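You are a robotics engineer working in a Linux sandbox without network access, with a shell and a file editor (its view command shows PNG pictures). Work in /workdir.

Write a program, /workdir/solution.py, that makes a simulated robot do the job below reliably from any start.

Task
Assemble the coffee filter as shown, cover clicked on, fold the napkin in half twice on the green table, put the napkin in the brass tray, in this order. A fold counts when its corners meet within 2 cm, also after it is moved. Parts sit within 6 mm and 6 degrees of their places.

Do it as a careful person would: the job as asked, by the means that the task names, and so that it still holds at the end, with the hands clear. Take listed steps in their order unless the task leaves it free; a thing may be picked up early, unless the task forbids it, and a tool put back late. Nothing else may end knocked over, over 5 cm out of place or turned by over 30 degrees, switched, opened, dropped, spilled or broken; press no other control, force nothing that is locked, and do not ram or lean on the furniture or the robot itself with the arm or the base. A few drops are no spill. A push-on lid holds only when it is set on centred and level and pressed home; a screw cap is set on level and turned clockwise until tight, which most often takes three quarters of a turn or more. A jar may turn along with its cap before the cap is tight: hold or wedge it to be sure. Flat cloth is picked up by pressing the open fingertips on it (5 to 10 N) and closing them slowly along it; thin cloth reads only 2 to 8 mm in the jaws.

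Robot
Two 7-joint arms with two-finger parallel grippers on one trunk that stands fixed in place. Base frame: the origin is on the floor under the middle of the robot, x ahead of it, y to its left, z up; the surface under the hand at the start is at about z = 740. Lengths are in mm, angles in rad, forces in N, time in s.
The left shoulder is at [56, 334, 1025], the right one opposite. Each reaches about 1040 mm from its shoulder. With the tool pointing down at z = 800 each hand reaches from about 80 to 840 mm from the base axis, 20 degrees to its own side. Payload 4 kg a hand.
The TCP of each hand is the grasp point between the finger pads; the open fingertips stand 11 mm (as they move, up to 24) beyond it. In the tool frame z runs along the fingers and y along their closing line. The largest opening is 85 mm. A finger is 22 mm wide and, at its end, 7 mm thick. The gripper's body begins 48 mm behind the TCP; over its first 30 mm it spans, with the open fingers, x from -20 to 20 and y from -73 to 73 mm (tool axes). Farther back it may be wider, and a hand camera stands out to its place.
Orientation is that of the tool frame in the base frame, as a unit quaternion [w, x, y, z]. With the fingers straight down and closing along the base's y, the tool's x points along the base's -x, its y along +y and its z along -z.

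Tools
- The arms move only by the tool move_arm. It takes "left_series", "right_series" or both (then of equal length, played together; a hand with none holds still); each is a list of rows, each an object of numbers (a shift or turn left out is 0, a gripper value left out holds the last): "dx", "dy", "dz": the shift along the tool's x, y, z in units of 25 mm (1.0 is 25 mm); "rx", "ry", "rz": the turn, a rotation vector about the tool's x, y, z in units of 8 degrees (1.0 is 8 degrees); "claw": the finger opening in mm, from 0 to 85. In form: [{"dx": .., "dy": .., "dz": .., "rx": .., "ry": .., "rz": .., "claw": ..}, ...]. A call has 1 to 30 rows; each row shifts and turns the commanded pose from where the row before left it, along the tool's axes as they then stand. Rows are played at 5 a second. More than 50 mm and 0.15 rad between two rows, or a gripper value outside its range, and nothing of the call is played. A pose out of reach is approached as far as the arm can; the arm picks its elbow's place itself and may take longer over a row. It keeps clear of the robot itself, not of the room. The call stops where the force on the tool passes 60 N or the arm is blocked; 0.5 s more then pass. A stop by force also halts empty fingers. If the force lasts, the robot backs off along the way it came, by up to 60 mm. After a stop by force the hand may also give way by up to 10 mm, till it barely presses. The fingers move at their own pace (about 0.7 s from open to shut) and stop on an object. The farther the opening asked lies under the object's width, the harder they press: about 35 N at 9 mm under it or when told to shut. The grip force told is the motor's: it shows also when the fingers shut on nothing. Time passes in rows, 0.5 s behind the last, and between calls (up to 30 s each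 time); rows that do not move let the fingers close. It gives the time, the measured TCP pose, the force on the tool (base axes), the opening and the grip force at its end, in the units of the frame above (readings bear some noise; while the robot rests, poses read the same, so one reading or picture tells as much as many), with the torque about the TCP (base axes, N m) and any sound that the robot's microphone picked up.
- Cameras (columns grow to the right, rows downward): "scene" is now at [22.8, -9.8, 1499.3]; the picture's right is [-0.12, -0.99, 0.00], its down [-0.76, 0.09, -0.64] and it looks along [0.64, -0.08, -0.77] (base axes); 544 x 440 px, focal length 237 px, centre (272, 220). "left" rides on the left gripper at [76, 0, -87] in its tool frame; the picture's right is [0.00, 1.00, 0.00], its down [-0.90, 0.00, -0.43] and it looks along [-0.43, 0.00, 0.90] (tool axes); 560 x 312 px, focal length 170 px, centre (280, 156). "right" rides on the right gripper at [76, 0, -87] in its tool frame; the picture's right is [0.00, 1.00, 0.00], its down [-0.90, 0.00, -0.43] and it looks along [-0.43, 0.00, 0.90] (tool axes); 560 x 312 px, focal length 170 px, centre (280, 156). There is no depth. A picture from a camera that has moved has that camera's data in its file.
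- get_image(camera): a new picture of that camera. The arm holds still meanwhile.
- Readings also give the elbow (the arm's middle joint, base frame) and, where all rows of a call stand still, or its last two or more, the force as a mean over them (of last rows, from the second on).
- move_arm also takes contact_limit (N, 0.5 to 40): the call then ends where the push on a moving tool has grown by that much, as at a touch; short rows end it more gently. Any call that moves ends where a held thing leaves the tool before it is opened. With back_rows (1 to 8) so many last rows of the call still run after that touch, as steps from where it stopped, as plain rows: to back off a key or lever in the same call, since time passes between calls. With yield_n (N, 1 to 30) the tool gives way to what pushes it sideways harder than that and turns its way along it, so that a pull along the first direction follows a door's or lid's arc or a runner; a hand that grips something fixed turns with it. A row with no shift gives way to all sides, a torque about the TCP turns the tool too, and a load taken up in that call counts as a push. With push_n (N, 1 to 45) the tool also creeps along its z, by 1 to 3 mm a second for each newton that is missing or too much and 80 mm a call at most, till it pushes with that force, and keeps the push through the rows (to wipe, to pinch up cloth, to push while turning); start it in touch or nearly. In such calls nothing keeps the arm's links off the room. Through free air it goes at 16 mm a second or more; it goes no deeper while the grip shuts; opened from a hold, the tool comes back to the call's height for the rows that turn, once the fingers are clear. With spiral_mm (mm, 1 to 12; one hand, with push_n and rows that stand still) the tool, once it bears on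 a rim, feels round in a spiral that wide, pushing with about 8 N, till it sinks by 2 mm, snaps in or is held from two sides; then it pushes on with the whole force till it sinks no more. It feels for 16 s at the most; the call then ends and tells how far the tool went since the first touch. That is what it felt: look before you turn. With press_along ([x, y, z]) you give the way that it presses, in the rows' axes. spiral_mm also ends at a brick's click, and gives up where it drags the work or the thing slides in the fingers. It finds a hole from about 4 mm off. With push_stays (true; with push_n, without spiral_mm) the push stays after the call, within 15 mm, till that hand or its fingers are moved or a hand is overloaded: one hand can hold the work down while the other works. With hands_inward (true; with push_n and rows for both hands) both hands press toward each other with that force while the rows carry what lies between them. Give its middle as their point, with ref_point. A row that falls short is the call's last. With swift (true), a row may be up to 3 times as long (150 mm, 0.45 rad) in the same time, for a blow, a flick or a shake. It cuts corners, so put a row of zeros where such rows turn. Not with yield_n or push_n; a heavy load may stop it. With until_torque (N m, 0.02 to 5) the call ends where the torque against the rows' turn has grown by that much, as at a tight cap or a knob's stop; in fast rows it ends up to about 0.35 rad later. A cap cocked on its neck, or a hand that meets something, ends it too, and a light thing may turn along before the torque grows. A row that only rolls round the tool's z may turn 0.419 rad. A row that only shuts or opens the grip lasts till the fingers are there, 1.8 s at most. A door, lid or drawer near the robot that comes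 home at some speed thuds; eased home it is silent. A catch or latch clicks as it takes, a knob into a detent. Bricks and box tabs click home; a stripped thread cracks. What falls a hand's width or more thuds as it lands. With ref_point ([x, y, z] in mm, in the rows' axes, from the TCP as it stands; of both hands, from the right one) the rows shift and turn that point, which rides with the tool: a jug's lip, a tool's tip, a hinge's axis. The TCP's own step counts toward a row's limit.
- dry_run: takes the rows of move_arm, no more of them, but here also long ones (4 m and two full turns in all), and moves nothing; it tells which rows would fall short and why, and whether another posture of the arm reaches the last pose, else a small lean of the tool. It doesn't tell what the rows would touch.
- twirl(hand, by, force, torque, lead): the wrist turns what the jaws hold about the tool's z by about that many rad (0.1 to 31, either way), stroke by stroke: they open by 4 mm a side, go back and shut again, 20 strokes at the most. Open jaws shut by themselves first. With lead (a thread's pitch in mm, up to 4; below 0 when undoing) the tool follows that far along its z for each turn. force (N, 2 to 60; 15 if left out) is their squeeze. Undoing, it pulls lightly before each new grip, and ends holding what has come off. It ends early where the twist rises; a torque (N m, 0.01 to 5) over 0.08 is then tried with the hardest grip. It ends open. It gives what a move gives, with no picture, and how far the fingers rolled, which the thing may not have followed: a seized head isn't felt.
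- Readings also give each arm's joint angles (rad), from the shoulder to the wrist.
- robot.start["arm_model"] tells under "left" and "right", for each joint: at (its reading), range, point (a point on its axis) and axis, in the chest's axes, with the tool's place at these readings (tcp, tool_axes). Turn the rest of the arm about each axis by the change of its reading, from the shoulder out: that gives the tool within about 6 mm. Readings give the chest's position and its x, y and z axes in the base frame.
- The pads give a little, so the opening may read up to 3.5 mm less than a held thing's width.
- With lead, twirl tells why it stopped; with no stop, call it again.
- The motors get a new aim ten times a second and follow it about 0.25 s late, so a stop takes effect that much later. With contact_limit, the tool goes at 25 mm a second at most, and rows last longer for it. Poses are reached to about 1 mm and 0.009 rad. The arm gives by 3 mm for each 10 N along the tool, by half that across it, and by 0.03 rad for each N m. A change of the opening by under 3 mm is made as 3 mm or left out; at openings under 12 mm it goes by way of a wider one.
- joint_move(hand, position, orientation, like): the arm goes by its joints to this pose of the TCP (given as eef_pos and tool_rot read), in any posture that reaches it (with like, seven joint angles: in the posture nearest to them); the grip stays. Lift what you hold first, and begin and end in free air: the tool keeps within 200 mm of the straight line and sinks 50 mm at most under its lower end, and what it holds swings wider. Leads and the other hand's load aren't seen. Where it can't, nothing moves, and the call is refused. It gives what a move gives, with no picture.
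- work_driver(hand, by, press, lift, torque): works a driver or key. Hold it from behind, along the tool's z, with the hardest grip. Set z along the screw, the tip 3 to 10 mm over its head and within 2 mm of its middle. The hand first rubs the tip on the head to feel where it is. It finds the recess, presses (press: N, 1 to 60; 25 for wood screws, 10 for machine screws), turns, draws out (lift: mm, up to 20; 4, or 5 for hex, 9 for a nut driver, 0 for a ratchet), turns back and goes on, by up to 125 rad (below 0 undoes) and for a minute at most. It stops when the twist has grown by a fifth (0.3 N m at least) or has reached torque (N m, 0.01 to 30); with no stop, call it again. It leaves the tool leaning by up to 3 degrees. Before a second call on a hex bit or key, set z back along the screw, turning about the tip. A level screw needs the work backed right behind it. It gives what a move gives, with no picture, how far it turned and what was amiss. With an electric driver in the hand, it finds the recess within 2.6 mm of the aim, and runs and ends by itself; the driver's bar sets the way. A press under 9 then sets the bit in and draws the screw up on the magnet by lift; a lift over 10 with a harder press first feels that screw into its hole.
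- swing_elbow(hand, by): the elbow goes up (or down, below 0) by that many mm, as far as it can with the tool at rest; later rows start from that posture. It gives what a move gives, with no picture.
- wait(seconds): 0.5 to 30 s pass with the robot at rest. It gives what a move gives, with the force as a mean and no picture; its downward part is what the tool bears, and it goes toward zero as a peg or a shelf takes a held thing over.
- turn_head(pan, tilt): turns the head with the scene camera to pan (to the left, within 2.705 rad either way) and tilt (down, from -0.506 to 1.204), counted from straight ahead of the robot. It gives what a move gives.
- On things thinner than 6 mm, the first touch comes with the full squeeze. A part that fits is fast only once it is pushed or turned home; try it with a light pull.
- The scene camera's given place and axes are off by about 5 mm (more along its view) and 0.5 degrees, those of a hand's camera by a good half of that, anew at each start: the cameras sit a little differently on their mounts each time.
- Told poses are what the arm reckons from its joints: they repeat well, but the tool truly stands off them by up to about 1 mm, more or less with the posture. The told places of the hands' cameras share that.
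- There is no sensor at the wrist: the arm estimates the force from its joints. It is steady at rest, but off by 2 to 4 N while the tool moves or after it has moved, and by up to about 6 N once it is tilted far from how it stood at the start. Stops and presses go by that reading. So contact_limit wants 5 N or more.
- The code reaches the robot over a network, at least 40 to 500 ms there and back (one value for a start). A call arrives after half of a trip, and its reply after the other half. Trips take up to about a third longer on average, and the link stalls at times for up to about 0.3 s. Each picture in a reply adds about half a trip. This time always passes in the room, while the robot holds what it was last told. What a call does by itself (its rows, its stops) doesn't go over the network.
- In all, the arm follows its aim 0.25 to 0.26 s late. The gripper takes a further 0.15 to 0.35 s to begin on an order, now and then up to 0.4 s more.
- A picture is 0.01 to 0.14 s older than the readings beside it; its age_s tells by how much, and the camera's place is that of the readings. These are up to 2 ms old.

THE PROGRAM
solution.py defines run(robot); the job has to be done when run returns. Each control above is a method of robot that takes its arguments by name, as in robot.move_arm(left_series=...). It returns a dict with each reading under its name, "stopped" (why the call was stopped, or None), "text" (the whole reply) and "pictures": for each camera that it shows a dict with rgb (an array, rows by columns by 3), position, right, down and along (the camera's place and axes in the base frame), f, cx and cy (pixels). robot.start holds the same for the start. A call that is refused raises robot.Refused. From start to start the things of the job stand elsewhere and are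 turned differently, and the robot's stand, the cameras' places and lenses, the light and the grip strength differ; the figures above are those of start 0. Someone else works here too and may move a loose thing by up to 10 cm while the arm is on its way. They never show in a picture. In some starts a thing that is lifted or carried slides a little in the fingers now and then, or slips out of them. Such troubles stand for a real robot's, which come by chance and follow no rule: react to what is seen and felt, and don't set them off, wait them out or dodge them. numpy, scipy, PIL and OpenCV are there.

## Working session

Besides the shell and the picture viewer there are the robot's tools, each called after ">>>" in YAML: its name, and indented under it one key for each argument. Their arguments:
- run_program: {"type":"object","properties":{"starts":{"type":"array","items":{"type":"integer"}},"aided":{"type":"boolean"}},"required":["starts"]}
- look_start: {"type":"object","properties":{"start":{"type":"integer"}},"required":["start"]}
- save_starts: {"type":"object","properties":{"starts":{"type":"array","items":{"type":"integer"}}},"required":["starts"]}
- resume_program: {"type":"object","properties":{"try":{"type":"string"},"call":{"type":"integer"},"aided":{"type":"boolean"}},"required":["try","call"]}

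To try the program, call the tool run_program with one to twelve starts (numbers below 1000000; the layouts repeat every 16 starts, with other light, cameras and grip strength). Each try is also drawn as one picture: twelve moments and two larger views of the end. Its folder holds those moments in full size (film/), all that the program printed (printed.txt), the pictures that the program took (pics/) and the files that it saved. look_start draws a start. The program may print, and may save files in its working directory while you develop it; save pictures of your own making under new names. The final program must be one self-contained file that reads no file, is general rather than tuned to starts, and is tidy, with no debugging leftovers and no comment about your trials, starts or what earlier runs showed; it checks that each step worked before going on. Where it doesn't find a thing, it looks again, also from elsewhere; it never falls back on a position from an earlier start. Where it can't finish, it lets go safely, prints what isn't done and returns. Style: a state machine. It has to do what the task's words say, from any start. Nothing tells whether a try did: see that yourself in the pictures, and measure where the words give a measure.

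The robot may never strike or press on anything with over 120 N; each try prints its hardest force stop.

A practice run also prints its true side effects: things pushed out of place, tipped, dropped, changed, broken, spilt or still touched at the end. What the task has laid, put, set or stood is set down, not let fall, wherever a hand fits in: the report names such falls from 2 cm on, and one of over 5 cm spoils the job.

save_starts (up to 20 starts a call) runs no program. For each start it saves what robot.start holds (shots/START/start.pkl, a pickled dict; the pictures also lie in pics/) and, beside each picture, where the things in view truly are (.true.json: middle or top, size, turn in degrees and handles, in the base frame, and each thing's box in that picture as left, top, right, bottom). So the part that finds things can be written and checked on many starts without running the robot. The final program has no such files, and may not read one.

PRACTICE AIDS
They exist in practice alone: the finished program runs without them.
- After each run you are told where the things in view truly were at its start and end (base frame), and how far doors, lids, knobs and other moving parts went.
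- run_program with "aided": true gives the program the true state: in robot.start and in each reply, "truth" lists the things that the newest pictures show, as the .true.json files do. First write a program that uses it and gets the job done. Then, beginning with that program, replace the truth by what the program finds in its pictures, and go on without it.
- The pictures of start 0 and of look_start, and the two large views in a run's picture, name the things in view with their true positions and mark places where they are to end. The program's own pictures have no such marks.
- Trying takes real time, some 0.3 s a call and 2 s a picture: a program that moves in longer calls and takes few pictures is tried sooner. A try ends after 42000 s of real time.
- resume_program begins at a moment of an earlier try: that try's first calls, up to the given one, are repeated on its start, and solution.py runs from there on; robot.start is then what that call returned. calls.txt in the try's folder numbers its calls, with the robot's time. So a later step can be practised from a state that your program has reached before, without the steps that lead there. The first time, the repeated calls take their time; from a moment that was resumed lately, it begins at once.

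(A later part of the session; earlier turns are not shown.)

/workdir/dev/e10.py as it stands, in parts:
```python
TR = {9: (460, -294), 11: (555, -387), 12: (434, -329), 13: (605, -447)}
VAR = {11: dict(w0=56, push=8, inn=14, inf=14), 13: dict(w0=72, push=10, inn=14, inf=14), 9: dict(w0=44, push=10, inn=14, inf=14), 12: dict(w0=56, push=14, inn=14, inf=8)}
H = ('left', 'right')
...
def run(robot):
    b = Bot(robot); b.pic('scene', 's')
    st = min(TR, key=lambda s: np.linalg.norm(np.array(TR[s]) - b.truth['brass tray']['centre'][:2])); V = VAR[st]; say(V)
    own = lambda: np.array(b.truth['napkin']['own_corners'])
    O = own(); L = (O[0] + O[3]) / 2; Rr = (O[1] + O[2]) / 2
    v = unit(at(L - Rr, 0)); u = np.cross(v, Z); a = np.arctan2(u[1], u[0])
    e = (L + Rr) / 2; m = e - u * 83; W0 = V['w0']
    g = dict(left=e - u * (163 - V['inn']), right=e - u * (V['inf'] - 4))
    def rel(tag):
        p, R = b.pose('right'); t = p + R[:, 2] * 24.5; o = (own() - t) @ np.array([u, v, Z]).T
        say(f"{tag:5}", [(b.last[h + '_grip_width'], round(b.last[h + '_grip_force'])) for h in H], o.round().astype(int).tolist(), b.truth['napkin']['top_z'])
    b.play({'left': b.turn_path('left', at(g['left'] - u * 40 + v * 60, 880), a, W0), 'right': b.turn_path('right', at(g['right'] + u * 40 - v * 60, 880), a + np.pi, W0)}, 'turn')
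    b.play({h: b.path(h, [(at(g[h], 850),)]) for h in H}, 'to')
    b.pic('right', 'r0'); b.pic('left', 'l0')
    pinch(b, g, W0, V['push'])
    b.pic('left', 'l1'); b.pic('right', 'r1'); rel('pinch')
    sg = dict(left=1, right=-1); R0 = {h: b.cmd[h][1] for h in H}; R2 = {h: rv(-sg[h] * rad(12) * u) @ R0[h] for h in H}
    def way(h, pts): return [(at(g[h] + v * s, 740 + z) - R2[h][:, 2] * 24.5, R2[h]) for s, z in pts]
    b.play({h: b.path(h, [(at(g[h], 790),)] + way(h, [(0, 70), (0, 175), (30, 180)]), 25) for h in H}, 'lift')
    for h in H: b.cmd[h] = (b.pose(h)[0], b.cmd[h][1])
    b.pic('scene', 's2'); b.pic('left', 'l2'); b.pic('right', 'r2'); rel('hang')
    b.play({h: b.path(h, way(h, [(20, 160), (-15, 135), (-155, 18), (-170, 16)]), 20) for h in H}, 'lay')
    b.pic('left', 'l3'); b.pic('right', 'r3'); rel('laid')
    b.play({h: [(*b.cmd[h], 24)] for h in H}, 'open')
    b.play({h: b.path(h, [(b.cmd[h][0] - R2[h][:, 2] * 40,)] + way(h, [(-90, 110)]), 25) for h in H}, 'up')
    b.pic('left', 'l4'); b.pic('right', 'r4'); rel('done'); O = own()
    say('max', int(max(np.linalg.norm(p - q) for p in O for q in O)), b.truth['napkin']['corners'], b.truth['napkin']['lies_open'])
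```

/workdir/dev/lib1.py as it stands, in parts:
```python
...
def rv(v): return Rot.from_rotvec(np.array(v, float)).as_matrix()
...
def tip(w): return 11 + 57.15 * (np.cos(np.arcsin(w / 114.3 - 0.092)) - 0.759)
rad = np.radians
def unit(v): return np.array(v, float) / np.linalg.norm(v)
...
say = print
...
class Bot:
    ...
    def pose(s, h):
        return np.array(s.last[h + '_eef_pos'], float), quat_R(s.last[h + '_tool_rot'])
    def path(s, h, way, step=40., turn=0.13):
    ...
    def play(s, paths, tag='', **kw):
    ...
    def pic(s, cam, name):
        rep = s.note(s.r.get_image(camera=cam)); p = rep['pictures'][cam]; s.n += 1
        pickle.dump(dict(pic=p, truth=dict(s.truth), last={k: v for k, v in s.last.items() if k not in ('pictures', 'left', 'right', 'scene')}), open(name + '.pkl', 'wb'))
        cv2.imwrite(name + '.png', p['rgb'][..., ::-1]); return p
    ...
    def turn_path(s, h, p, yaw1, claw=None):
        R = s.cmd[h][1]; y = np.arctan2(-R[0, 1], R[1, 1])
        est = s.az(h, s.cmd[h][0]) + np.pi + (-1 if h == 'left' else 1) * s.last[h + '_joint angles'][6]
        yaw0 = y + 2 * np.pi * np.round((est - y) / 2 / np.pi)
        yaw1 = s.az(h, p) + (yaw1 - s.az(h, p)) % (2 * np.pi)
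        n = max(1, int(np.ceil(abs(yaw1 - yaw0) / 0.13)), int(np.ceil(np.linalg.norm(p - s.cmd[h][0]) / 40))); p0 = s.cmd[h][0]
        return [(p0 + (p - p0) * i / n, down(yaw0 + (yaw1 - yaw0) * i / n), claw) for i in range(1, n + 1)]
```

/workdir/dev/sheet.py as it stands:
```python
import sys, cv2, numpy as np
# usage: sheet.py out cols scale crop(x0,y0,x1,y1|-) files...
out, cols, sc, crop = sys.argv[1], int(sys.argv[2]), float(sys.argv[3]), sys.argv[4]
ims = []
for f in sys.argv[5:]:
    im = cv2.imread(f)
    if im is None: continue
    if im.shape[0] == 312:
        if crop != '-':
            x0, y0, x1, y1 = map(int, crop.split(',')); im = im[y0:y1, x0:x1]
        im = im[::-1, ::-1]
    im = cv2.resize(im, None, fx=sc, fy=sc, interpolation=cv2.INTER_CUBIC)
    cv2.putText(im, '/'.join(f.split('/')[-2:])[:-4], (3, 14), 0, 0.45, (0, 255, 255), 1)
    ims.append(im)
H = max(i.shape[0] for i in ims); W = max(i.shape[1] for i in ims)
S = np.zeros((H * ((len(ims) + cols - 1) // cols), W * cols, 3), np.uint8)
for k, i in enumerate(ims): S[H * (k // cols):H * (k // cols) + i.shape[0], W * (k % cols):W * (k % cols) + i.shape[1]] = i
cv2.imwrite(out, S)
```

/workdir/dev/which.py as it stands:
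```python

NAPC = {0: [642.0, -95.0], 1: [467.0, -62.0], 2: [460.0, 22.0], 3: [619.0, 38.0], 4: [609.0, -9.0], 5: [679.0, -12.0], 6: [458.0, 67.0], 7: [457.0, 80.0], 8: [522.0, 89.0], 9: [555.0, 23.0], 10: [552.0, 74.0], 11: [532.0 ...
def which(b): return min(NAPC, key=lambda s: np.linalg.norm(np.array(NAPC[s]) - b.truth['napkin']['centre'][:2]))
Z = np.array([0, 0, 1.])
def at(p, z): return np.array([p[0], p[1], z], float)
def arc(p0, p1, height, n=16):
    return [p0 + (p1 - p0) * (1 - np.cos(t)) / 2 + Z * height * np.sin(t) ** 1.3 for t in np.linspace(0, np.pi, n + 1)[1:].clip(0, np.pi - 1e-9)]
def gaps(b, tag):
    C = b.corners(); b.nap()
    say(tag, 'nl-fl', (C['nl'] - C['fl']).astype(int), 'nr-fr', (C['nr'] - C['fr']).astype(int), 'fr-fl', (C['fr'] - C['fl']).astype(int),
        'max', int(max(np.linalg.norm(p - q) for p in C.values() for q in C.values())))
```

View /tmp/a.png

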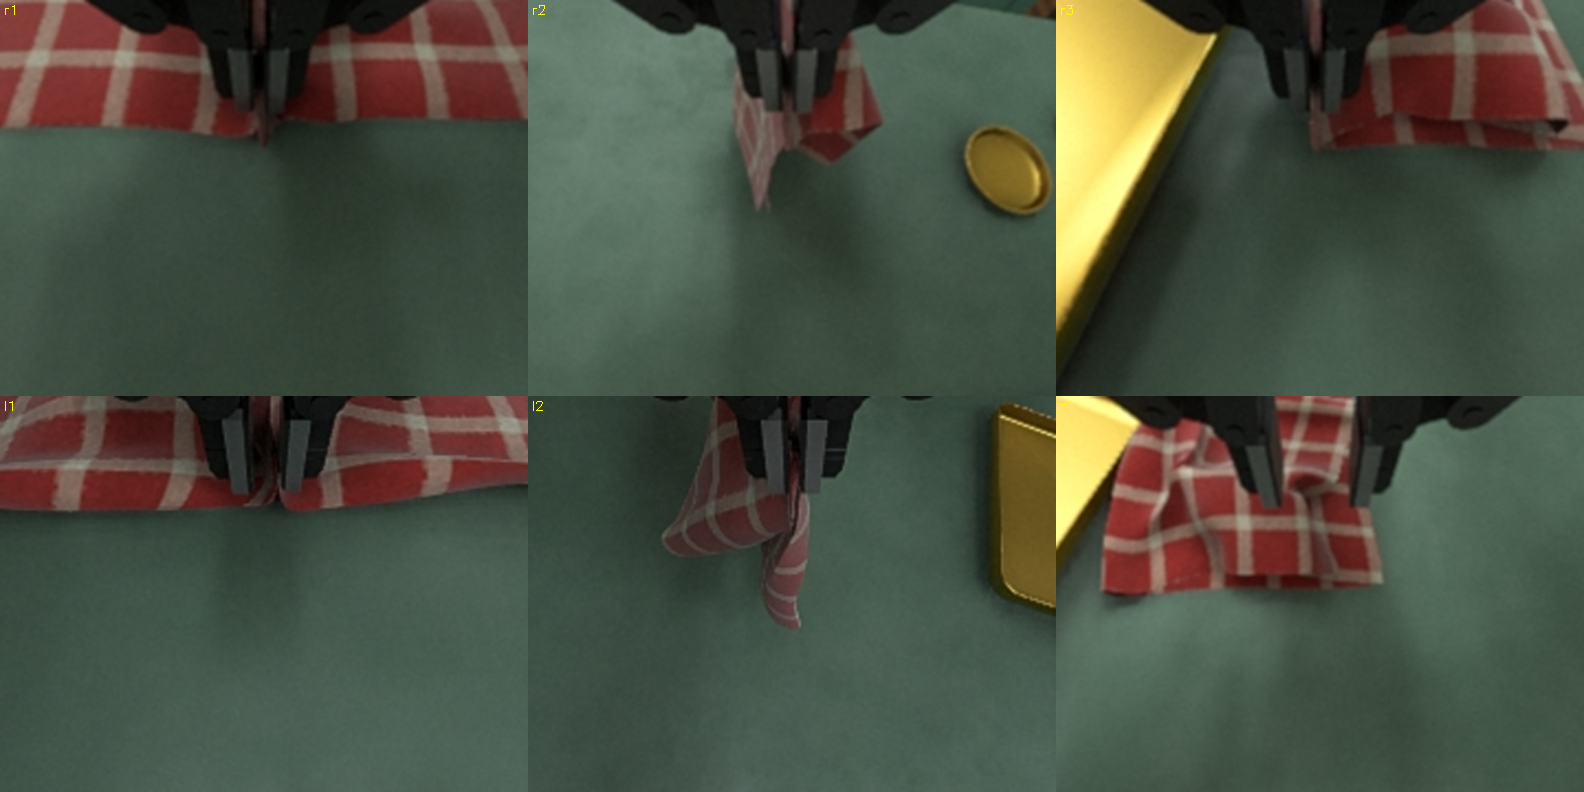

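```bash
cd /workdir; python3 - <<'E'
s=open('/workdir/dev/e10.py').read()
i=s.index("    b.play({h: b.path(h, [(at(g[h], 790),)]"); j=s.index("    b.pic('left', 'l3')")
s=s[:i]+'''    for z in (50, 100, 140, 175):
        b.play({h: b.path(h, way(h, [(0, z)]), 15) for h in H}, 'lift'); b.pic('right', f'z{z}'); rel(f'z{z}')
    b.play({h: b.path(h, way(h, [(0, 190), (60, 190)]), 15) for h in H}, 'lift')
    b.pic('left', 'l2'); b.pic('right', 'r2'); rel('hang')
    b.play({h: b.path(h, way(h, [(50, 160), (15, 135), (-125, 18), (-140, 16)]), 20) for h in H}, 'lay')
'''+s[j:]
s=s.replace("way(h, [(-90, 110)])","way(h, [(-60, 110)])")
s=s.replace("VAR = {11: dict(w0=56, push=8, inn=14, inf=14), 13: dict(w0=72, push=10, inn=14, inf=14), 9: dict(w0=44, push=10, inn=14, inf=14), 12: dict(w0=56, push=14, inn=14, inf=8)}","VAR = {s: dict(w0=56, push=8, inn=14, inf=14) for s in TR}")
open('/workdir/dev/e10.py','w').write(s)
E
cat dev/lib1.py dev/which.py dev/e10.py > solution.py
```

```text
(no output)
```

>>> resume_program:
  try: "009_start11"
  call: 19
  aided: true

```text
start 11: the program ran to its end; ended at 63 s after 27 calls; force stops 0; side effects: none; picture: runs/015_start11/film.png
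truly, at the start (base frame, mm): drip saucer middle [534.0, 221.0, 746.0], turned -116.0 degrees; filter pot middle [665.0, 299.0, 770.0], turned 151.0 degrees; coffee chamber middle [536.0, 412.0, 773.0], turned -111.0 degrees; plunger middle [376.0, 403.0, 756.0], turned 156.0 degrees; filter cover middle [481.0, 330.0, 752.0], turned 94.0 degrees; napkin middle [532.0, -63.0, 740.0], its own corners [[359.0, 118.0, 741.0], [355.0, -225.0, 741.0], [696.0, -237.0, 741.0], [701.0, 107.0, 741.0]], 100% lying open; green table top [662.0, -50.0, 740.0], turned -90.0 degrees; tray top [555.0, -387.0, 744.0], turned -105.0 degrees; leaflet middle [835.0, 66.0, 873.0], turned -86.0 degrees; brass tray middle [555.0, -387.0, 751.0], turned -105.0 degrees; coffee beaker middle [830.0, -300.0, 775.0], turned 90.0 degrees
truly, at the end (base frame, mm): drip saucer middle [534.0, 221.0, 746.0], turned -116.0 degrees; filter pot middle [665.0, 299.0, 770.0], turned 151.0 degrees; coffee chamber middle [536.0, 412.0, 773.0], turned -111.0 degrees; plunger middle [376.0, 403.0, 756.0], turned 156.0 degrees; filter cover middle [481.0, 330.0, 752.0], turned 94.0 degrees; napkin middle [512.0, -143.0, 745.0], its own corners [[585.0, -45.0, 742.0], [572.0, -48.0, 741.0], [588.0, -57.0, 741.0], [558.0, -75.0, 743.0]], 27% lying open; green table top [662.0, -50.0, 740.0], turned -90.0 degrees; tray top [555.0, -387.0, 744.0], turned -105.0 degrees; brass tray middle [555.0, -387.0, 751.0], turned -105.0 degrees; leaflet middle [835.0, 66.0, 873.0], turned -86.0 degrees; coffee beaker middle [830.0, -300.0, 775.0], turned 90.0 degrees; cooling bowl middle [820.0, -420.0, 759.0], turned 90.0 degrees
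{'w0': 56, 'push': 8, 'inn': 14, 'inf': 14}
pinch [(8.7, 20), (3.1, 20)] [[2, 151, -1], [9, -147, -1], [14, -153, 0], [11, 135, 0]] 765.0
z50   [(2.8, 20), (3.1, 20)] [[5, 130, -48], [5, -132, -48], [10, -138, -47], [26, 96, -48]] 813.0
z100  [(2.8, 20), (3.1, 20)] [[13, 77, -98], [4, -86, -98], [9, -92, -97], [0, 44, -95]] 863.0
z140  [(2.8, 20), (3.1, 20)] [[7, 38, -138], [1, -43, -138], [10, -52, -138], [-22, 37, -103]] 903.0
z175  [(2.8, 20), (3.1, 20)] [[6, 16, -155], [-3, 4, -156], [6, -7, -155], [-22, 33, -104]] 938.0
hang  [(2.8, 20), (3.1, 20)] [[6, 6, -156], [-2, -4, -156], [8, -11, -155], [-22, 29, -104]] 953.0
laid  [(2.8, 20), (3.1, 20)] [[-5, 154, -14], [-18, 150, -15], [-2, 142, -15], [-28, 120, -13]] 779.0
done  [(23.9, 0), (23.9, 0)] [[-5, 72, -108], [-18, 68, -109], [-2, 60, -109], [-32, 41, -107]] 772.0
max 40 [[420.0, -69.0, 741.0], [440.0, -225.0, 760.0], [607.0, -226.0, 741.0], [585.0, -45.0, 742.0]] 0.27
```

>>> resume_program:
  try: "009_start12"
  call: 19
  aided: true

```text
start 12: the program ran to its end; ended at 59 s after 27 calls; force stops 0; side effects: none; picture: runs/016_start12/film.png
truly, at the start (base frame, mm): drip saucer middle [544.0, 401.0, 746.0], turned 121.0 degrees; filter pot middle [539.0, 513.0, 770.0], turned 11.0 degrees; coffee chamber middle [558.0, 288.0, 773.0], turned -69.0 degrees; plunger middle [417.0, 409.0, 756.0], turned 37.0 degrees; filter cover middle [317.0, 372.0, 752.0], turned -67.0 degrees; napkin middle [442.0, 27.0, 740.0], its own corners [[278.0, 216.0, 741.0], [257.0, -127.0, 741.0], [598.0, -154.0, 741.0], [619.0, 189.0, 741.0]], 100% lying open; green table top [562.0, 50.0, 740.0], turned -90.0 degrees; tray top [434.0, -329.0, 744.0], turned -89.0 degrees
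truly, at the end (base frame, mm): drip saucer middle [544.0, 401.0, 746.0], turned 121.0 degrees; filter pot middle [539.0, 513.0, 770.0], turned 11.0 degrees; coffee chamber middle [558.0, 288.0, 773.0], turned -69.0 degrees; plunger middle [417.0, 409.0, 756.0], turned 37.0 degrees; filter cover middle [317.0, 372.0, 752.0], turned -67.0 degrees; napkin middle [422.0, -47.0, 749.0], its own corners [[486.0, 43.0, 743.0], [494.0, 35.0, 741.0], [514.0, 28.0, 741.0], [508.0, 22.0, 743.0]], 27% lying open; green table top [562.0, 50.0, 740.0], turned -90.0 degrees; tray top [434.0, -329.0, 744.0], turned -89.0 degrees; coffee beaker middle [730.0, -200.0, 775.0], turned 90.0 degrees; brass tray middle [434.0, -329.0, 751.0], turned -89.0 degrees; cooling bowl middle [720.0, -320.0, 759.0], turned 90.0 degrees; leaflet middle [750.0, 254.0, 873.0], turned -84.0 degrees
{'w0': 56, 'push': 8, 'inn': 14, 'inf': 14}
pinch [(7.6, 28), (6.4, 11)] [[6, 150, -1], [14, -147, -1], [17, -154, 0], [17, 134, 0]] 760.0
z50   [(2.0, 11), (2.4, 31)] [[-1, 135, -48], [11, -130, -48], [15, -137, -47], [18, 116, -48]] 806.0
z100  [(2.0, 11), (2.4, 31)] [[1, 89, -99], [15, -87, -99], [19, -94, -98], [19, 70, -99]] 856.0
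z140  [(2.0, 11), (2.4, 31)] [[-3, 30, -138], [14, -44, -138], [23, -44, -138], [17, 10, -133]] 895.0
z175  [(2.0, 11), (2.4, 31)] [[-6, -6, -157], [8, -8, -157], [20, -7, -153], [12, 5, -135]] 930.0
hang  [(2.0, 10), (2.4, 31)] [[-6, -10, -157], [8, -12, -156], [21, -9, -153], [12, 4, -135]] 945.0
laid  [(2.0, 11), (2.4, 31)] [[-17, 151, -13], [-8, 144, -15], [12, 138, -15], [7, 131, -13]] 772.0
done  [(24.0, 0), (24.4, 0)] [[-15, 72, -107], [-7, 64, -109], [14, 58, -109], [8, 52, -107]] 769.0
max 31 [[336.0, -108.0, 761.0], [507.0, -133.0, 754.0], [514.0, 28.0, 741.0], [343.0, 32.0, 756.0]] 0.27
```

>>> resume_program:
  try: "009_start9"
  call: 19
  aided: true

```text
start 9: the program ran to its end; ended at 73 s after 27 calls; force stops 0; side effects: none; picture: runs/017_start9/film.png
truly, at the start (base frame, mm): drip saucer middle [650.0, 302.0, 746.0], turned 10.0 degrees; filter pot middle [634.0, 467.0, 770.0], turned 102.0 degrees; coffee chamber middle [385.0, 354.0, 773.0], turned 152.0 degrees; plunger middle [542.0, 271.0, 756.0], turned -29.0 degrees; filter cover middle [418.0, 506.0, 752.0], turned -131.0 degrees; napkin middle [555.0, 23.0, 740.0], its own corners [[371.0, 192.0, 741.0], [389.0, -150.0, 741.0], [730.0, -139.0, 741.0], [712.0, 203.0, 741.0]], 100% lying open; green table top [662.0, 50.0, 740.0], turned -90.0 degrees; tray top [460.0, -294.0, 744.0], turned -91.0 degrees; brass tray middle [460.0, -294.0, 751.0], turned -91.0 degrees; leaflet middle [832.0, 348.0, 873.0], turned -89.0 degrees
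truly, at the end (base frame, mm): drip saucer middle [650.0, 302.0, 746.0], turned 10.0 degrees; filter pot middle [634.0, 467.0, 770.0], turned 102.0 degrees; coffee chamber middle [385.0, 354.0, 773.0], turned 152.0 degrees; plunger middle [542.0, 271.0, 756.0], turned -29.0 degrees; filter cover middle [418.0, 506.0, 752.0], turned -131.0 degrees; napkin middle [578.0, -26.0, 748.0], its own corners [[683.0, 29.0, 741.0], [666.0, 30.0, 741.0], [667.0, 22.0, 741.0], [686.0, 11.0, 741.0]], 27% lying open; green table top [662.0, 50.0, 740.0], turned -90.0 degrees; tray top [460.0, -294.0, 744.0], turned -91.0 degrees; coffee beaker middle [830.0, -200.0, 775.0], turned 90.0 degrees; brass tray middle [460.0, -294.0, 751.0], turned -91.0 degrees; cooling bowl middle [820.0, -320.0, 759.0], turned 90.0 degrees; leaflet middle [832.0, 348.0, 873.0], turned -89.0 degrees
{'w0': 56, 'push': 8, 'inn': 14, 'inf': 14}
pinch [(0.0, 24), (3.7, 5)] [[1, 146, 0], [11, -146, 0], [18, -150, 0], [10, 139, 1]] 766.0
z50   [(0.0, 24), (3.1, 4)] [[19, 137, -46], [25, -134, -46], [33, -137, -46], [31, 119, -46]] 804.0
z100  [(0.0, 23), (3.1, 4)] [[48, 91, -96], [45, -89, -96], [53, -92, -96], [56, 70, -93]] 854.0
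z140  [(0.0, 23), (3.1, 4)] [[60, 19, -133], [57, -26, -131], [63, -29, -132], [53, 7, -121]] 894.0
z175  [(0.0, 23), (3.1, 4)] [[40, -21, -147], [46, -30, -139], [44, -27, -144], [33, -18, -130]] 929.0
hang  [(0.0, 24), (3.1, 3)] [[38, -17, -147], [41, -25, -142], [38, -20, -146], [32, -14, -130]] 944.0
laid  [(0.0, 23), (3.1, 4)] [[75, 128, -11], [58, 130, -11], [58, 123, -11], [74, 107, -11]] 770.0
done  [(24.1, 0), (24.5, 0)] [[75, 48, -106], [58, 50, -106], [58, 42, -106], [77, 30, -106]] 766.0
max 27 [[469.0, -63.0, 753.0], [635.0, -123.0, 766.0], [683.0, 29.0, 741.0], [540.0, 78.0, 750.0]] 0.27
```

```bash
cd /workdir/runs; python3 ../dev/sheet.py /tmp/a.png 4 1.25 120,20,440,200 015_start11/{r0,r1,z50,z100}.png 015_start11/{l0,l1,z140,r4}.png 016_start12/{r0,r1,z50,z100}.png 017_start9/{l0,l1,z50,r4}.png
```

```text
(no output)
```

View /tmp/a.png

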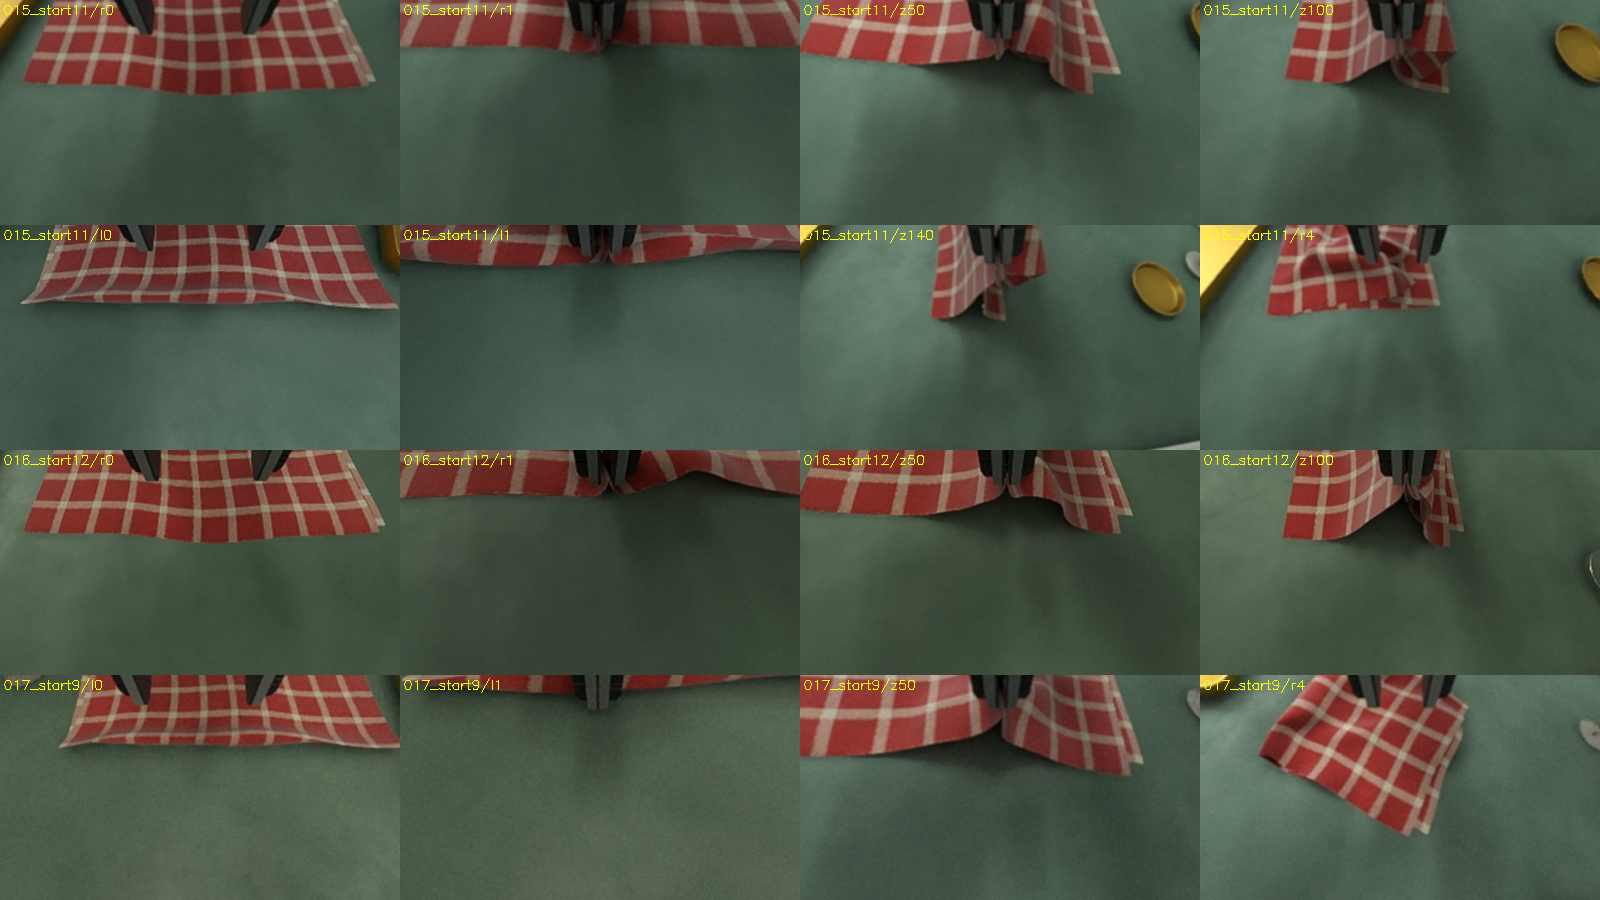

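```bash
cd /workdir
cat > dev/e12.py <<'E'
TR = {9: (460, -294), 11: (555, -387), 12: (434, -329), 13: (605, -447)}
V = dict(w0=56, push=8, inn=26, inf=14, ten=0, shake=0, d=-1, hang=-110, roll=12)
V.update(VARIANT)
H = ('left', 'right')
def pinch(b, g, W0, push=8, lay=2):
    z0 = 740 + 2 * lay + tip(W0)
    b.play({h: b.path(h, [(at(g[h], z0 + 12),), (at(g[h], z0 + 5),), (at(g[h], z0 + 1.5),)]) for h in g}, 'down')
    ws = [W0] * 3 + list(np.linspace(W0, 13, int((W0 - 13) / 5.5) + 2)[1:]) + [0]
    b.play({h: [(*b.cmd[h], w) for w in ws] for h in g}, 'pinch', push_n=push)
    for h in g: b.cmd[h] = (at(b.cmd[h][0], b.pose(h)[0][2] - 4.5), b.cmd[h][1])
def run(robot):
    b = Bot(robot); b.pic('scene', 's'); say(VARIANT)
    own = lambda: np.array(b.truth['napkin']['own_corners'])
    O = own(); L = (O[0] + O[3]) / 2; Rr = (O[1] + O[2]) / 2
    v = unit(at(L - Rr, 0)); u = np.cross(v, Z); a = np.arctan2(u[1], u[0])
    e = (L + Rr) / 2; W0 = V['w0']
    g = dict(left=e - u * (163 - V['inn']), right=e - u * (V['inf'] - 4))
    def rel(tag):
        p, R = b.pose('right'); t = p + R[:, 2] * 24.5; o = (own() - t) @ np.array([u, v, Z]).T
        say(f"{tag:5}", [b.last[h + '_grip_width'] for h in H], ' | '.join(' '.join(str(int(round(x))) for x in q) for q in o))
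    b.play({'left': b.turn_path('left', at(g['left'] - u * 40 + v * 60, 880), a, W0), 'right': b.turn_path('right', at(g['right'] + u * 40 - v * 60, 880), a + np.pi, W0)}, 'turn')
    b.play({h: b.path(h, [(at(g[h], 830),)]) for h in H}, 'to')
    pinch(b, g, W0, V['push'])
    b.pic('left', 'l1'); b.pic('right', 'r1'); rel('pinch')
    sg = dict(left=1, right=-1); R0 = {h: b.cmd[h][1] for h in H}; R2 = {h: rv(-sg[h] * rad(V['roll']) * u) @ R0[h] for h in H}
    def way(h, pts): return [(at(g[h] + v * s - sg[h] * u * V['ten'] / 2, 740 + z) - R2[h][:, 2] * 24.5, R2[h]) for s, z in pts]
    s0 = V['hang']; d = V['d']
    b.play({h: b.path(h, way(h, [(0, 50), (0, 180), (s0, 185)]), 20) for h in H}, 'lift')
    b.pic('right', 'r2'); rel('hang')
    if V['shake']:
        b.play({h: [w + (None,) for w in way(h, [(s0, 185 + V['shake']), (s0, 185), (s0, 185 + V['shake']), (s0, 185), (s0, 185), (s0, 185)])] for h in H}, 'shake', swift=True)
        b.pic('right', 'r2b'); rel('shake')
    b.play({h: b.path(h, way(h, [(s0 - d * s, z) for s, z in [(10, 160), (45, 135), (185, 18), (200, 16)]]), 20) for h in H}, 'lay')
    b.pic('right', 'r3'); rel('laid')
    b.play({h: [(*b.cmd[h], 24)] for h in H}, 'open')
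    b.play({h: b.path(h, [(b.cmd[h][0] - R2[h][:, 2] * 40,)] + way(h, [(s0 - d * 120, 110)]), 25) for h in H}, 'up')
    b.pic('left', 'l4'); b.pic('right', 'r4'); rel('done'); O = own()
    say('max', int(max(np.linalg.norm(p - q) for p in O for q in O)), b.truth['napkin']['top_z'], b.truth['napkin']['lies_open'], 'REACH' * ('reach' in open('log.txt').read()))
E
cat > dev/mk.sh <<'E'
#!/bin/bash
# mk.sh eN 'dict(...)'
cd /workdir; (cat dev/lib1.py dev/which.py; echo "VARIANT = ${2:-dict()}"; cat dev/$1.py) > solution.py
E
chmod +x dev/mk.sh; dev/mk.sh e12 "dict(shake=70)"
```

```text
(no output)
```

>>> resume_program:
  try: "009_start11"
  call: 19
  aided: true

```text
start 11: the program ran to its end; ended at 64 s after 17 calls; force stops 0; side effects: none; picture: runs/018_start11/film.png
truly, at the start (base frame, mm): drip saucer middle [534.0, 221.0, 746.0], turned -116.0 degrees; filter pot middle [665.0, 299.0, 770.0], turned 151.0 degrees; coffee chamber middle [536.0, 412.0, 773.0], turned -111.0 degrees; plunger middle [376.0, 403.0, 756.0], turned 156.0 degrees; filter cover middle [481.0, 330.0, 752.0], turned 94.0 degrees; napkin middle [532.0, -63.0, 740.0], its own corners [[359.0, 118.0, 741.0], [355.0, -225.0, 741.0], [696.0, -237.0, 741.0], [701.0, 107.0, 741.0]], 100% lying open; green table top [662.0, -50.0, 740.0], turned -90.0 degrees; tray top [555.0, -387.0, 744.0], turned -105.0 degrees; leaflet middle [835.0, 66.0, 873.0], turned -86.0 degrees; brass tray middle [555.0, -387.0, 751.0], turned -105.0 degrees; coffee beaker middle [830.0, -300.0, 775.0], turned 90.0 degrees
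truly, at the end (base frame, mm): drip saucer middle [534.0, 221.0, 746.0], turned -116.0 degrees; filter pot middle [665.0, 299.0, 770.0], turned 151.0 degrees; coffee chamber middle [536.0, 412.0, 773.0], turned -111.0 degrees; plunger middle [376.0, 403.0, 756.0], turned 156.0 degrees; filter cover middle [481.0, 330.0, 752.0], turned 94.0 degrees; napkin middle [514.0, -23.0, 746.0], its own corners [[570.0, -118.0, 741.0], [584.0, -120.0, 741.0], [591.0, -122.0, 741.0], [581.0, -93.0, 741.0]], 28% lying open; green table top [662.0, -50.0, 740.0], turned -90.0 degrees; tray top [555.0, -387.0, 744.0], turned -105.0 degrees; leaflet middle [835.0, 66.0, 873.0], turned -86.0 degrees; coffee beaker middle [830.0, -300.0, 775.0], turned 90.0 degrees; brass tray middle [555.0, -387.0, 751.0], turned -105.0 degrees; cooling bowl middle [820.0, -420.0, 759.0], turned 90.0 degrees
{'shake': 70}
pinch [4.0, 4.3] 2 152 -1 | 9 -146 -1 | 11 -151 0 | 9 138 0
hang  [3.1, 3.7] -2 16 -157 | -4 1 -157 | -3 -3 -154 | 6 13 -138
shake [3.1, 3.7] -2 10 -159 | -5 1 -158 | -3 -2 -155 | 5 7 -140
laid  [3.1, 3.7] -19 -151 -13 | -5 -153 -13 | 2 -154 -13 | -8 -126 -13
done  [24.5, 23.6] -19 -71 -107 | -5 -73 -107 | 2 -75 -107 | -8 -46 -107
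max 30 778.0 0.28
```

```bash
cd /workdir; dev/mk.sh e12 "dict(ten=8)"
```

```text
(no output)
```

>>> resume_program:
  try: "009_start12"
  call: 19
  aided: true

```text
start 12: the program ran to its end; ended at 56 s after 15 calls; force stops 0; side effects: none; picture: runs/019_start12/film.png
truly, at the start (base frame, mm): drip saucer middle [544.0, 401.0, 746.0], turned 121.0 degrees; filter pot middle [539.0, 513.0, 770.0], turned 11.0 degrees; coffee chamber middle [558.0, 288.0, 773.0], turned -69.0 degrees; plunger middle [417.0, 409.0, 756.0], turned 37.0 degrees; filter cover middle [317.0, 372.0, 752.0], turned -67.0 degrees; napkin middle [442.0, 27.0, 740.0], its own corners [[278.0, 216.0, 741.0], [257.0, -127.0, 741.0], [598.0, -154.0, 741.0], [619.0, 189.0, 741.0]], 100% lying open; green table top [562.0, 50.0, 740.0], turned -90.0 degrees; tray top [434.0, -329.0, 744.0], turned -89.0 degrees
truly, at the end (base frame, mm): drip saucer middle [544.0, 401.0, 746.0], turned 121.0 degrees; filter pot middle [539.0, 513.0, 770.0], turned 11.0 degrees; coffee chamber middle [558.0, 288.0, 773.0], turned -69.0 degrees; plunger middle [417.0, 409.0, 756.0], turned 37.0 degrees; filter cover middle [317.0, 372.0, 752.0], turned -67.0 degrees; napkin middle [428.0, 64.0, 746.0], its own corners [[491.0, 4.0, 741.0], [507.0, -30.0, 741.0], [522.0, -29.0, 741.0], [488.0, -1.0, 742.0]], 30% lying open; green table top [562.0, 50.0, 740.0], turned -90.0 degrees; tray top [434.0, -329.0, 744.0], turned -89.0 degrees; leaflet middle [750.0, 254.0, 873.0], turned -84.0 degrees; coffee beaker middle [730.0, -200.0, 775.0], turned 90.0 degrees; brass tray middle [434.0, -329.0, 751.0], turned -89.0 degrees; cooling bowl middle [720.0, -320.0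, 759.0], turned 90.0 degrees
{'ten': 8}
pinch [4.0, 6.4] 10 152 -1 | 15 -146 -1 | 17 -154 0 | 13 135 0
hang  [2.0, 2.0] -17 18 -160 | -3 2 -159 | 14 1 -153 | -11 16 -144
laid  [2.0, 2.0] -10 -119 -13 | 5 -151 -13 | 21 -149 -13 | -14 -123 -12
done  [24.0, 24.0] -12 -37 -107 | 6 -70 -107 | 21 -68 -107 | -14 -42 -106
max 45 770.0 0.3 REACH
```

```bash
cd /workdir; cat > dev/rect.py <<'E'
import numpy as np, cv2, pickle, sys
def project(p, P):
    d = P - np.array(p['position']); z = d @ np.array(p['along'])
    return np.stack([p['cx'] + p['f'] * (d @ np.array(p['right'])) / z, p['cy'] + p['f'] * (d @ np.array(p['down'])) / z], -1), z
def rect(p, c, half=230, z=741, s=1.5):
    n = int(2 * half * s); a = (np.arange(n) - n / 2 + .5) / s
    X, Y = np.meshgrid(c[0] - a, c[1] - a, indexing='ij')
    uv, d = project(p, np.stack([X, Y, np.full_like(X, z)], -1)); uv[d < 1] = -9
    return cv2.remap(p['rgb'], (uv[..., 0] - .5).astype('f4'), (uv[..., 1] - .5).astype('f4'), cv2.INTER_LINEAR)
if __name__ == '__main__':
    out, half, s, cols = sys.argv[1], float(sys.argv[2]), float(sys.argv[3]), int(sys.argv[4]); ims = []
    for f in sys.argv[5:]:
        d = pickle.load(open(f, 'rb')); t = d['truth']['napkin']; c = t['centre']
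        im = rect(d['pic'], c, half, s=s)[..., ::-1].copy(); n = len(im)
        for i, q in enumerate(t['own_corners']):
            xy = (int(n / 2 - (q[1] - c[1]) * s), int(n / 2 - (q[0] - c[0]) * s)); cv2.circle(im, xy, 2, [(255, 0, 0), (255, 255, 0), (0, 255, 255), (255, 0, 255)][i], -1)
        cv2.putText(im, f[-20:-4], (2, 12), 0, .45, (0, 255, 255)); ims.append(im)
    while len(ims) % cols: ims.append(ims[0] * 0)
    cv2.imwrite(out, np.vstack([np.hstack(ims[i:i + cols]) for i in range(0, len(ims), cols)]))
E
python3 dev/rect.py /tmp/a.png 200 1.3 3 runs/009_start11/{l0,r0,r4}.pkl runs/009_start12/l0.pkl runs/009_start9/l0.pkl runs/010_start11/r0.pkl
```

```text
(no output)
```

View /tmp/a.png

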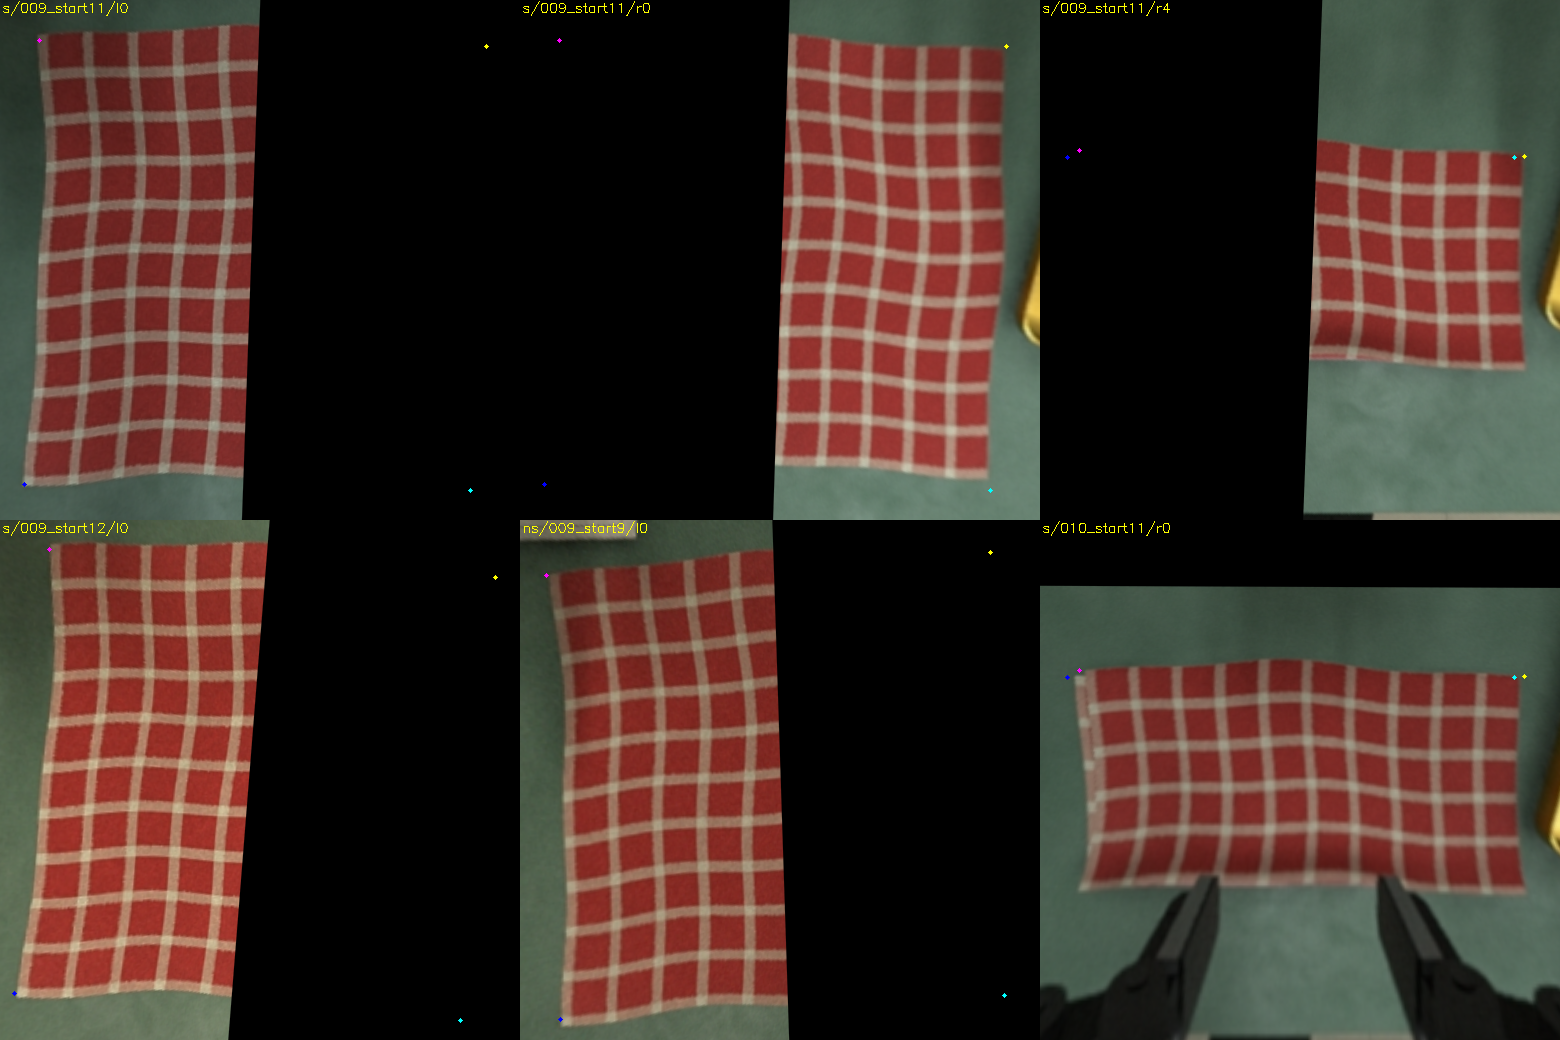

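```bash
cd /workdir
python3 - <<'E'
s=open('/workdir/dev/e12.py').read()
s=s.replace("V = dict(w0=56, push=8, inn=26, inf=14, ten=0, shake=0, d=-1, hang=-110, roll=12)","V = dict(w0=56, push=8, inn=22, inf=32, ten=0, shake=0, d=1, hang=60, roll=12, lean=7, dv=0)")
s=s.replace("""    b.play({h: b.path(h, [(at(g[h], z0 + 12),), (at(g[h], z0 + 5),), (at(g[h], z0 + 1.5),)]) for h in g}, 'down')""",
"""    b.play({h: b.path(h, [(at(g[h], z0 - tip(W0) + k + 11 * abs(b.cmd[h][1][2, 0])) - b.cmd[h][1][:, 2] * tip(W0),) for k in (12, 5, 1.5)]) for h in g}, 'down')""")
s=s.replace("""    b.play({h: b.path(h, [(at(g[h], 830),)]) for h in H}, 'to')""","""    RL = {h: rv((1 if h == 'right' else -1) * rad(V['lean']) * v) @ b.cmd[h][1] for h in H}
    b.play({h: b.path(h, [(at(g[h], 810) - RL[h][:, 2] * 24.5, RL[h])]) for h in H}, 'to')""")
s=s.replace("e = (L + Rr) / 2;","e = (L + Rr) / 2 + v * V['dv'];")
open('/workdir/dev/e12.py','w').write(s)
E
dev/mk.sh e12 "dict()"
```

```text
(no output)
```

>>> resume_program:
  try: "009_start11"
  call: 19
  aided: true

```text
start 11: the program ran to its end; ended at 61 s after 15 calls; force stops 0; side effects: none; picture: runs/020_start11/film.png
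truly, at the start (base frame, mm): drip saucer middle [534.0, 221.0, 746.0], turned -116.0 degrees; filter pot middle [665.0, 299.0, 770.0], turned 151.0 degrees; coffee chamber middle [536.0, 412.0, 773.0], turned -111.0 degrees; plunger middle [376.0, 403.0, 756.0], turned 156.0 degrees; filter cover middle [481.0, 330.0, 752.0], turned 94.0 degrees; napkin middle [532.0, -63.0, 740.0], its own corners [[359.0, 118.0, 741.0], [355.0, -225.0, 741.0], [696.0, -237.0, 741.0], [701.0, 107.0, 741.0]], 100% lying open; green table top [662.0, -50.0, 740.0], turned -90.0 degrees; tray top [555.0, -387.0, 744.0], turned -105.0 degrees; leaflet middle [835.0, 66.0, 873.0], turned -86.0 degrees; brass tray middle [555.0, -387.0, 751.0], turned -105.0 degrees; coffee beaker middle [830.0, -300.0, 775.0], turned 90.0 degrees
truly, at the end (base frame, mm): drip saucer middle [534.0, 221.0, 746.0], turned -116.0 degrees; filter pot middle [665.0, 299.0, 770.0], turned 151.0 degrees; coffee chamber middle [536.0, 412.0, 773.0], turned -111.0 degrees; plunger middle [376.0, 403.0, 756.0], turned 156.0 degrees; filter cover middle [481.0, 330.0, 752.0], turned 94.0 degrees; napkin middle [513.0, -140.0, 744.0], its own corners [[590.0, -44.0, 742.0], [577.0, -50.0, 741.0], [591.0, -62.0, 741.0], [595.0, -61.0, 743.0]], 27% lying open; green table top [662.0, -50.0, 740.0], turned -90.0 degrees; tray top [555.0, -387.0, 744.0], turned -105.0 degrees; brass tray middle [555.0, -387.0, 751.0], turned -105.0 degrees; leaflet middle [835.0, 66.0, 873.0], turned -86.0 degrees; coffee beaker middle [830.0, -300.0, 775.0], turned 90.0 degrees; cooling bowl middle [820.0, -420.0, 759.0], turned 90.0 degrees
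{}
pinch [5.3, 12.1] 12 158 -2 | 28 -142 -2 | 29 -151 -2 | 19 143 -1
hang  [2.8, 4.0] 20 21 -157 | 12 7 -157 | 26 -7 -151 | 25 17 -138
laid  [2.8, 4.3] 18 153 -13 | 6 147 -14 | 20 135 -14 | 23 135 -12
done  [23.6, 24.5] 19 73 -107 | 6 67 -108 | 20 55 -108 | 24 56 -106
max 21 768.0 0.27
```

>>> resume_program:
  try: "009_start12"
  call: 19
  aided: true

```text
start 12: the program ran to its end; ended at 56 s after 15 calls; force stops 0; side effects: none; picture: runs/021_start12/film.png
truly, at the start (base frame, mm): drip saucer middle [544.0, 401.0, 746.0], turned 121.0 degrees; filter pot middle [539.0, 513.0, 770.0], turned 11.0 degrees; coffee chamber middle [558.0, 288.0, 773.0], turned -69.0 degrees; plunger middle [417.0, 409.0, 756.0], turned 37.0 degrees; filter cover middle [317.0, 372.0, 752.0], turned -67.0 degrees; napkin middle [442.0, 27.0, 740.0], its own corners [[278.0, 216.0, 741.0], [257.0, -127.0, 741.0], [598.0, -154.0, 741.0], [619.0, 189.0, 741.0]], 100% lying open; green table top [562.0, 50.0, 740.0], turned -90.0 degrees; tray top [434.0, -329.0, 744.0], turned -89.0 degrees
truly, at the end (base frame, mm): drip saucer middle [544.0, 401.0, 746.0], turned 121.0 degrees; filter pot middle [539.0, 513.0, 770.0], turned 11.0 degrees; coffee chamber middle [558.0, 288.0, 773.0], turned -69.0 degrees; plunger middle [417.0, 409.0, 756.0], turned 37.0 degrees; filter cover middle [317.0, 372.0, 752.0], turned -67.0 degrees; napkin middle [431.0, -54.0, 748.0], its own corners [[497.0, 37.0, 741.0], [493.0, 34.0, 741.0], [529.0, 6.0, 741.0], [509.0, 29.0, 741.0]], 26% lying open; green table top [562.0, 50.0, 740.0], turned -90.0 degrees; tray top [434.0, -329.0, 744.0], turned -89.0 degrees; coffee beaker middle [730.0, -200.0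, 775.0], turned 90.0 degrees; brass tray middle [434.0, -329.0, 751.0], turned -89.0 degrees; leaflet middle [750.0, 254.0, 873.0], turned -84.0 degrees; cooling bowl middle [720.0, -320.0, 759.0], turned 90.0 degrees
{}
pinch [7.2, 4.8] 30 149 -1 | 29 -148 -1 | 53 -133 -1 | 39 135 0
hang  [6.8, 2.8] 18 -1 -154 | 24 -9 -154 | 52 -9 -139 | 31 -1 -139
laid  [6.8, 2.8] 15 147 -14 | 12 143 -14 | 48 117 -14 | 28 137 -14
done  [24.0, 24.0] 15 67 -108 | 11 64 -108 | 49 37 -108 | 28 59 -108
max 45 781.0 0.26 REACH
```

```bash
cd /workdir; grep "|" runs/021_start12/log.txt runs/019_start12/log.txt | cut -c1-200; cd runs; python3 ../dev/sheet.py /tmp/a.png 4 0.7 - 020_start11/{l1,r1,r2,r4}.png 021_start12/{l1,r1,r2,r4}.png
```

```text
runs/021_start12/log.txt:    | left hand out of reach, approached as far as the arm can: row 3 (row 3: the arm would meet the other arm; shor
runs/019_start12/log.txt:    | left hand out of reach, approached as far as the arm can: row 3 (row 3: the arm would meet the other arm; shor
```

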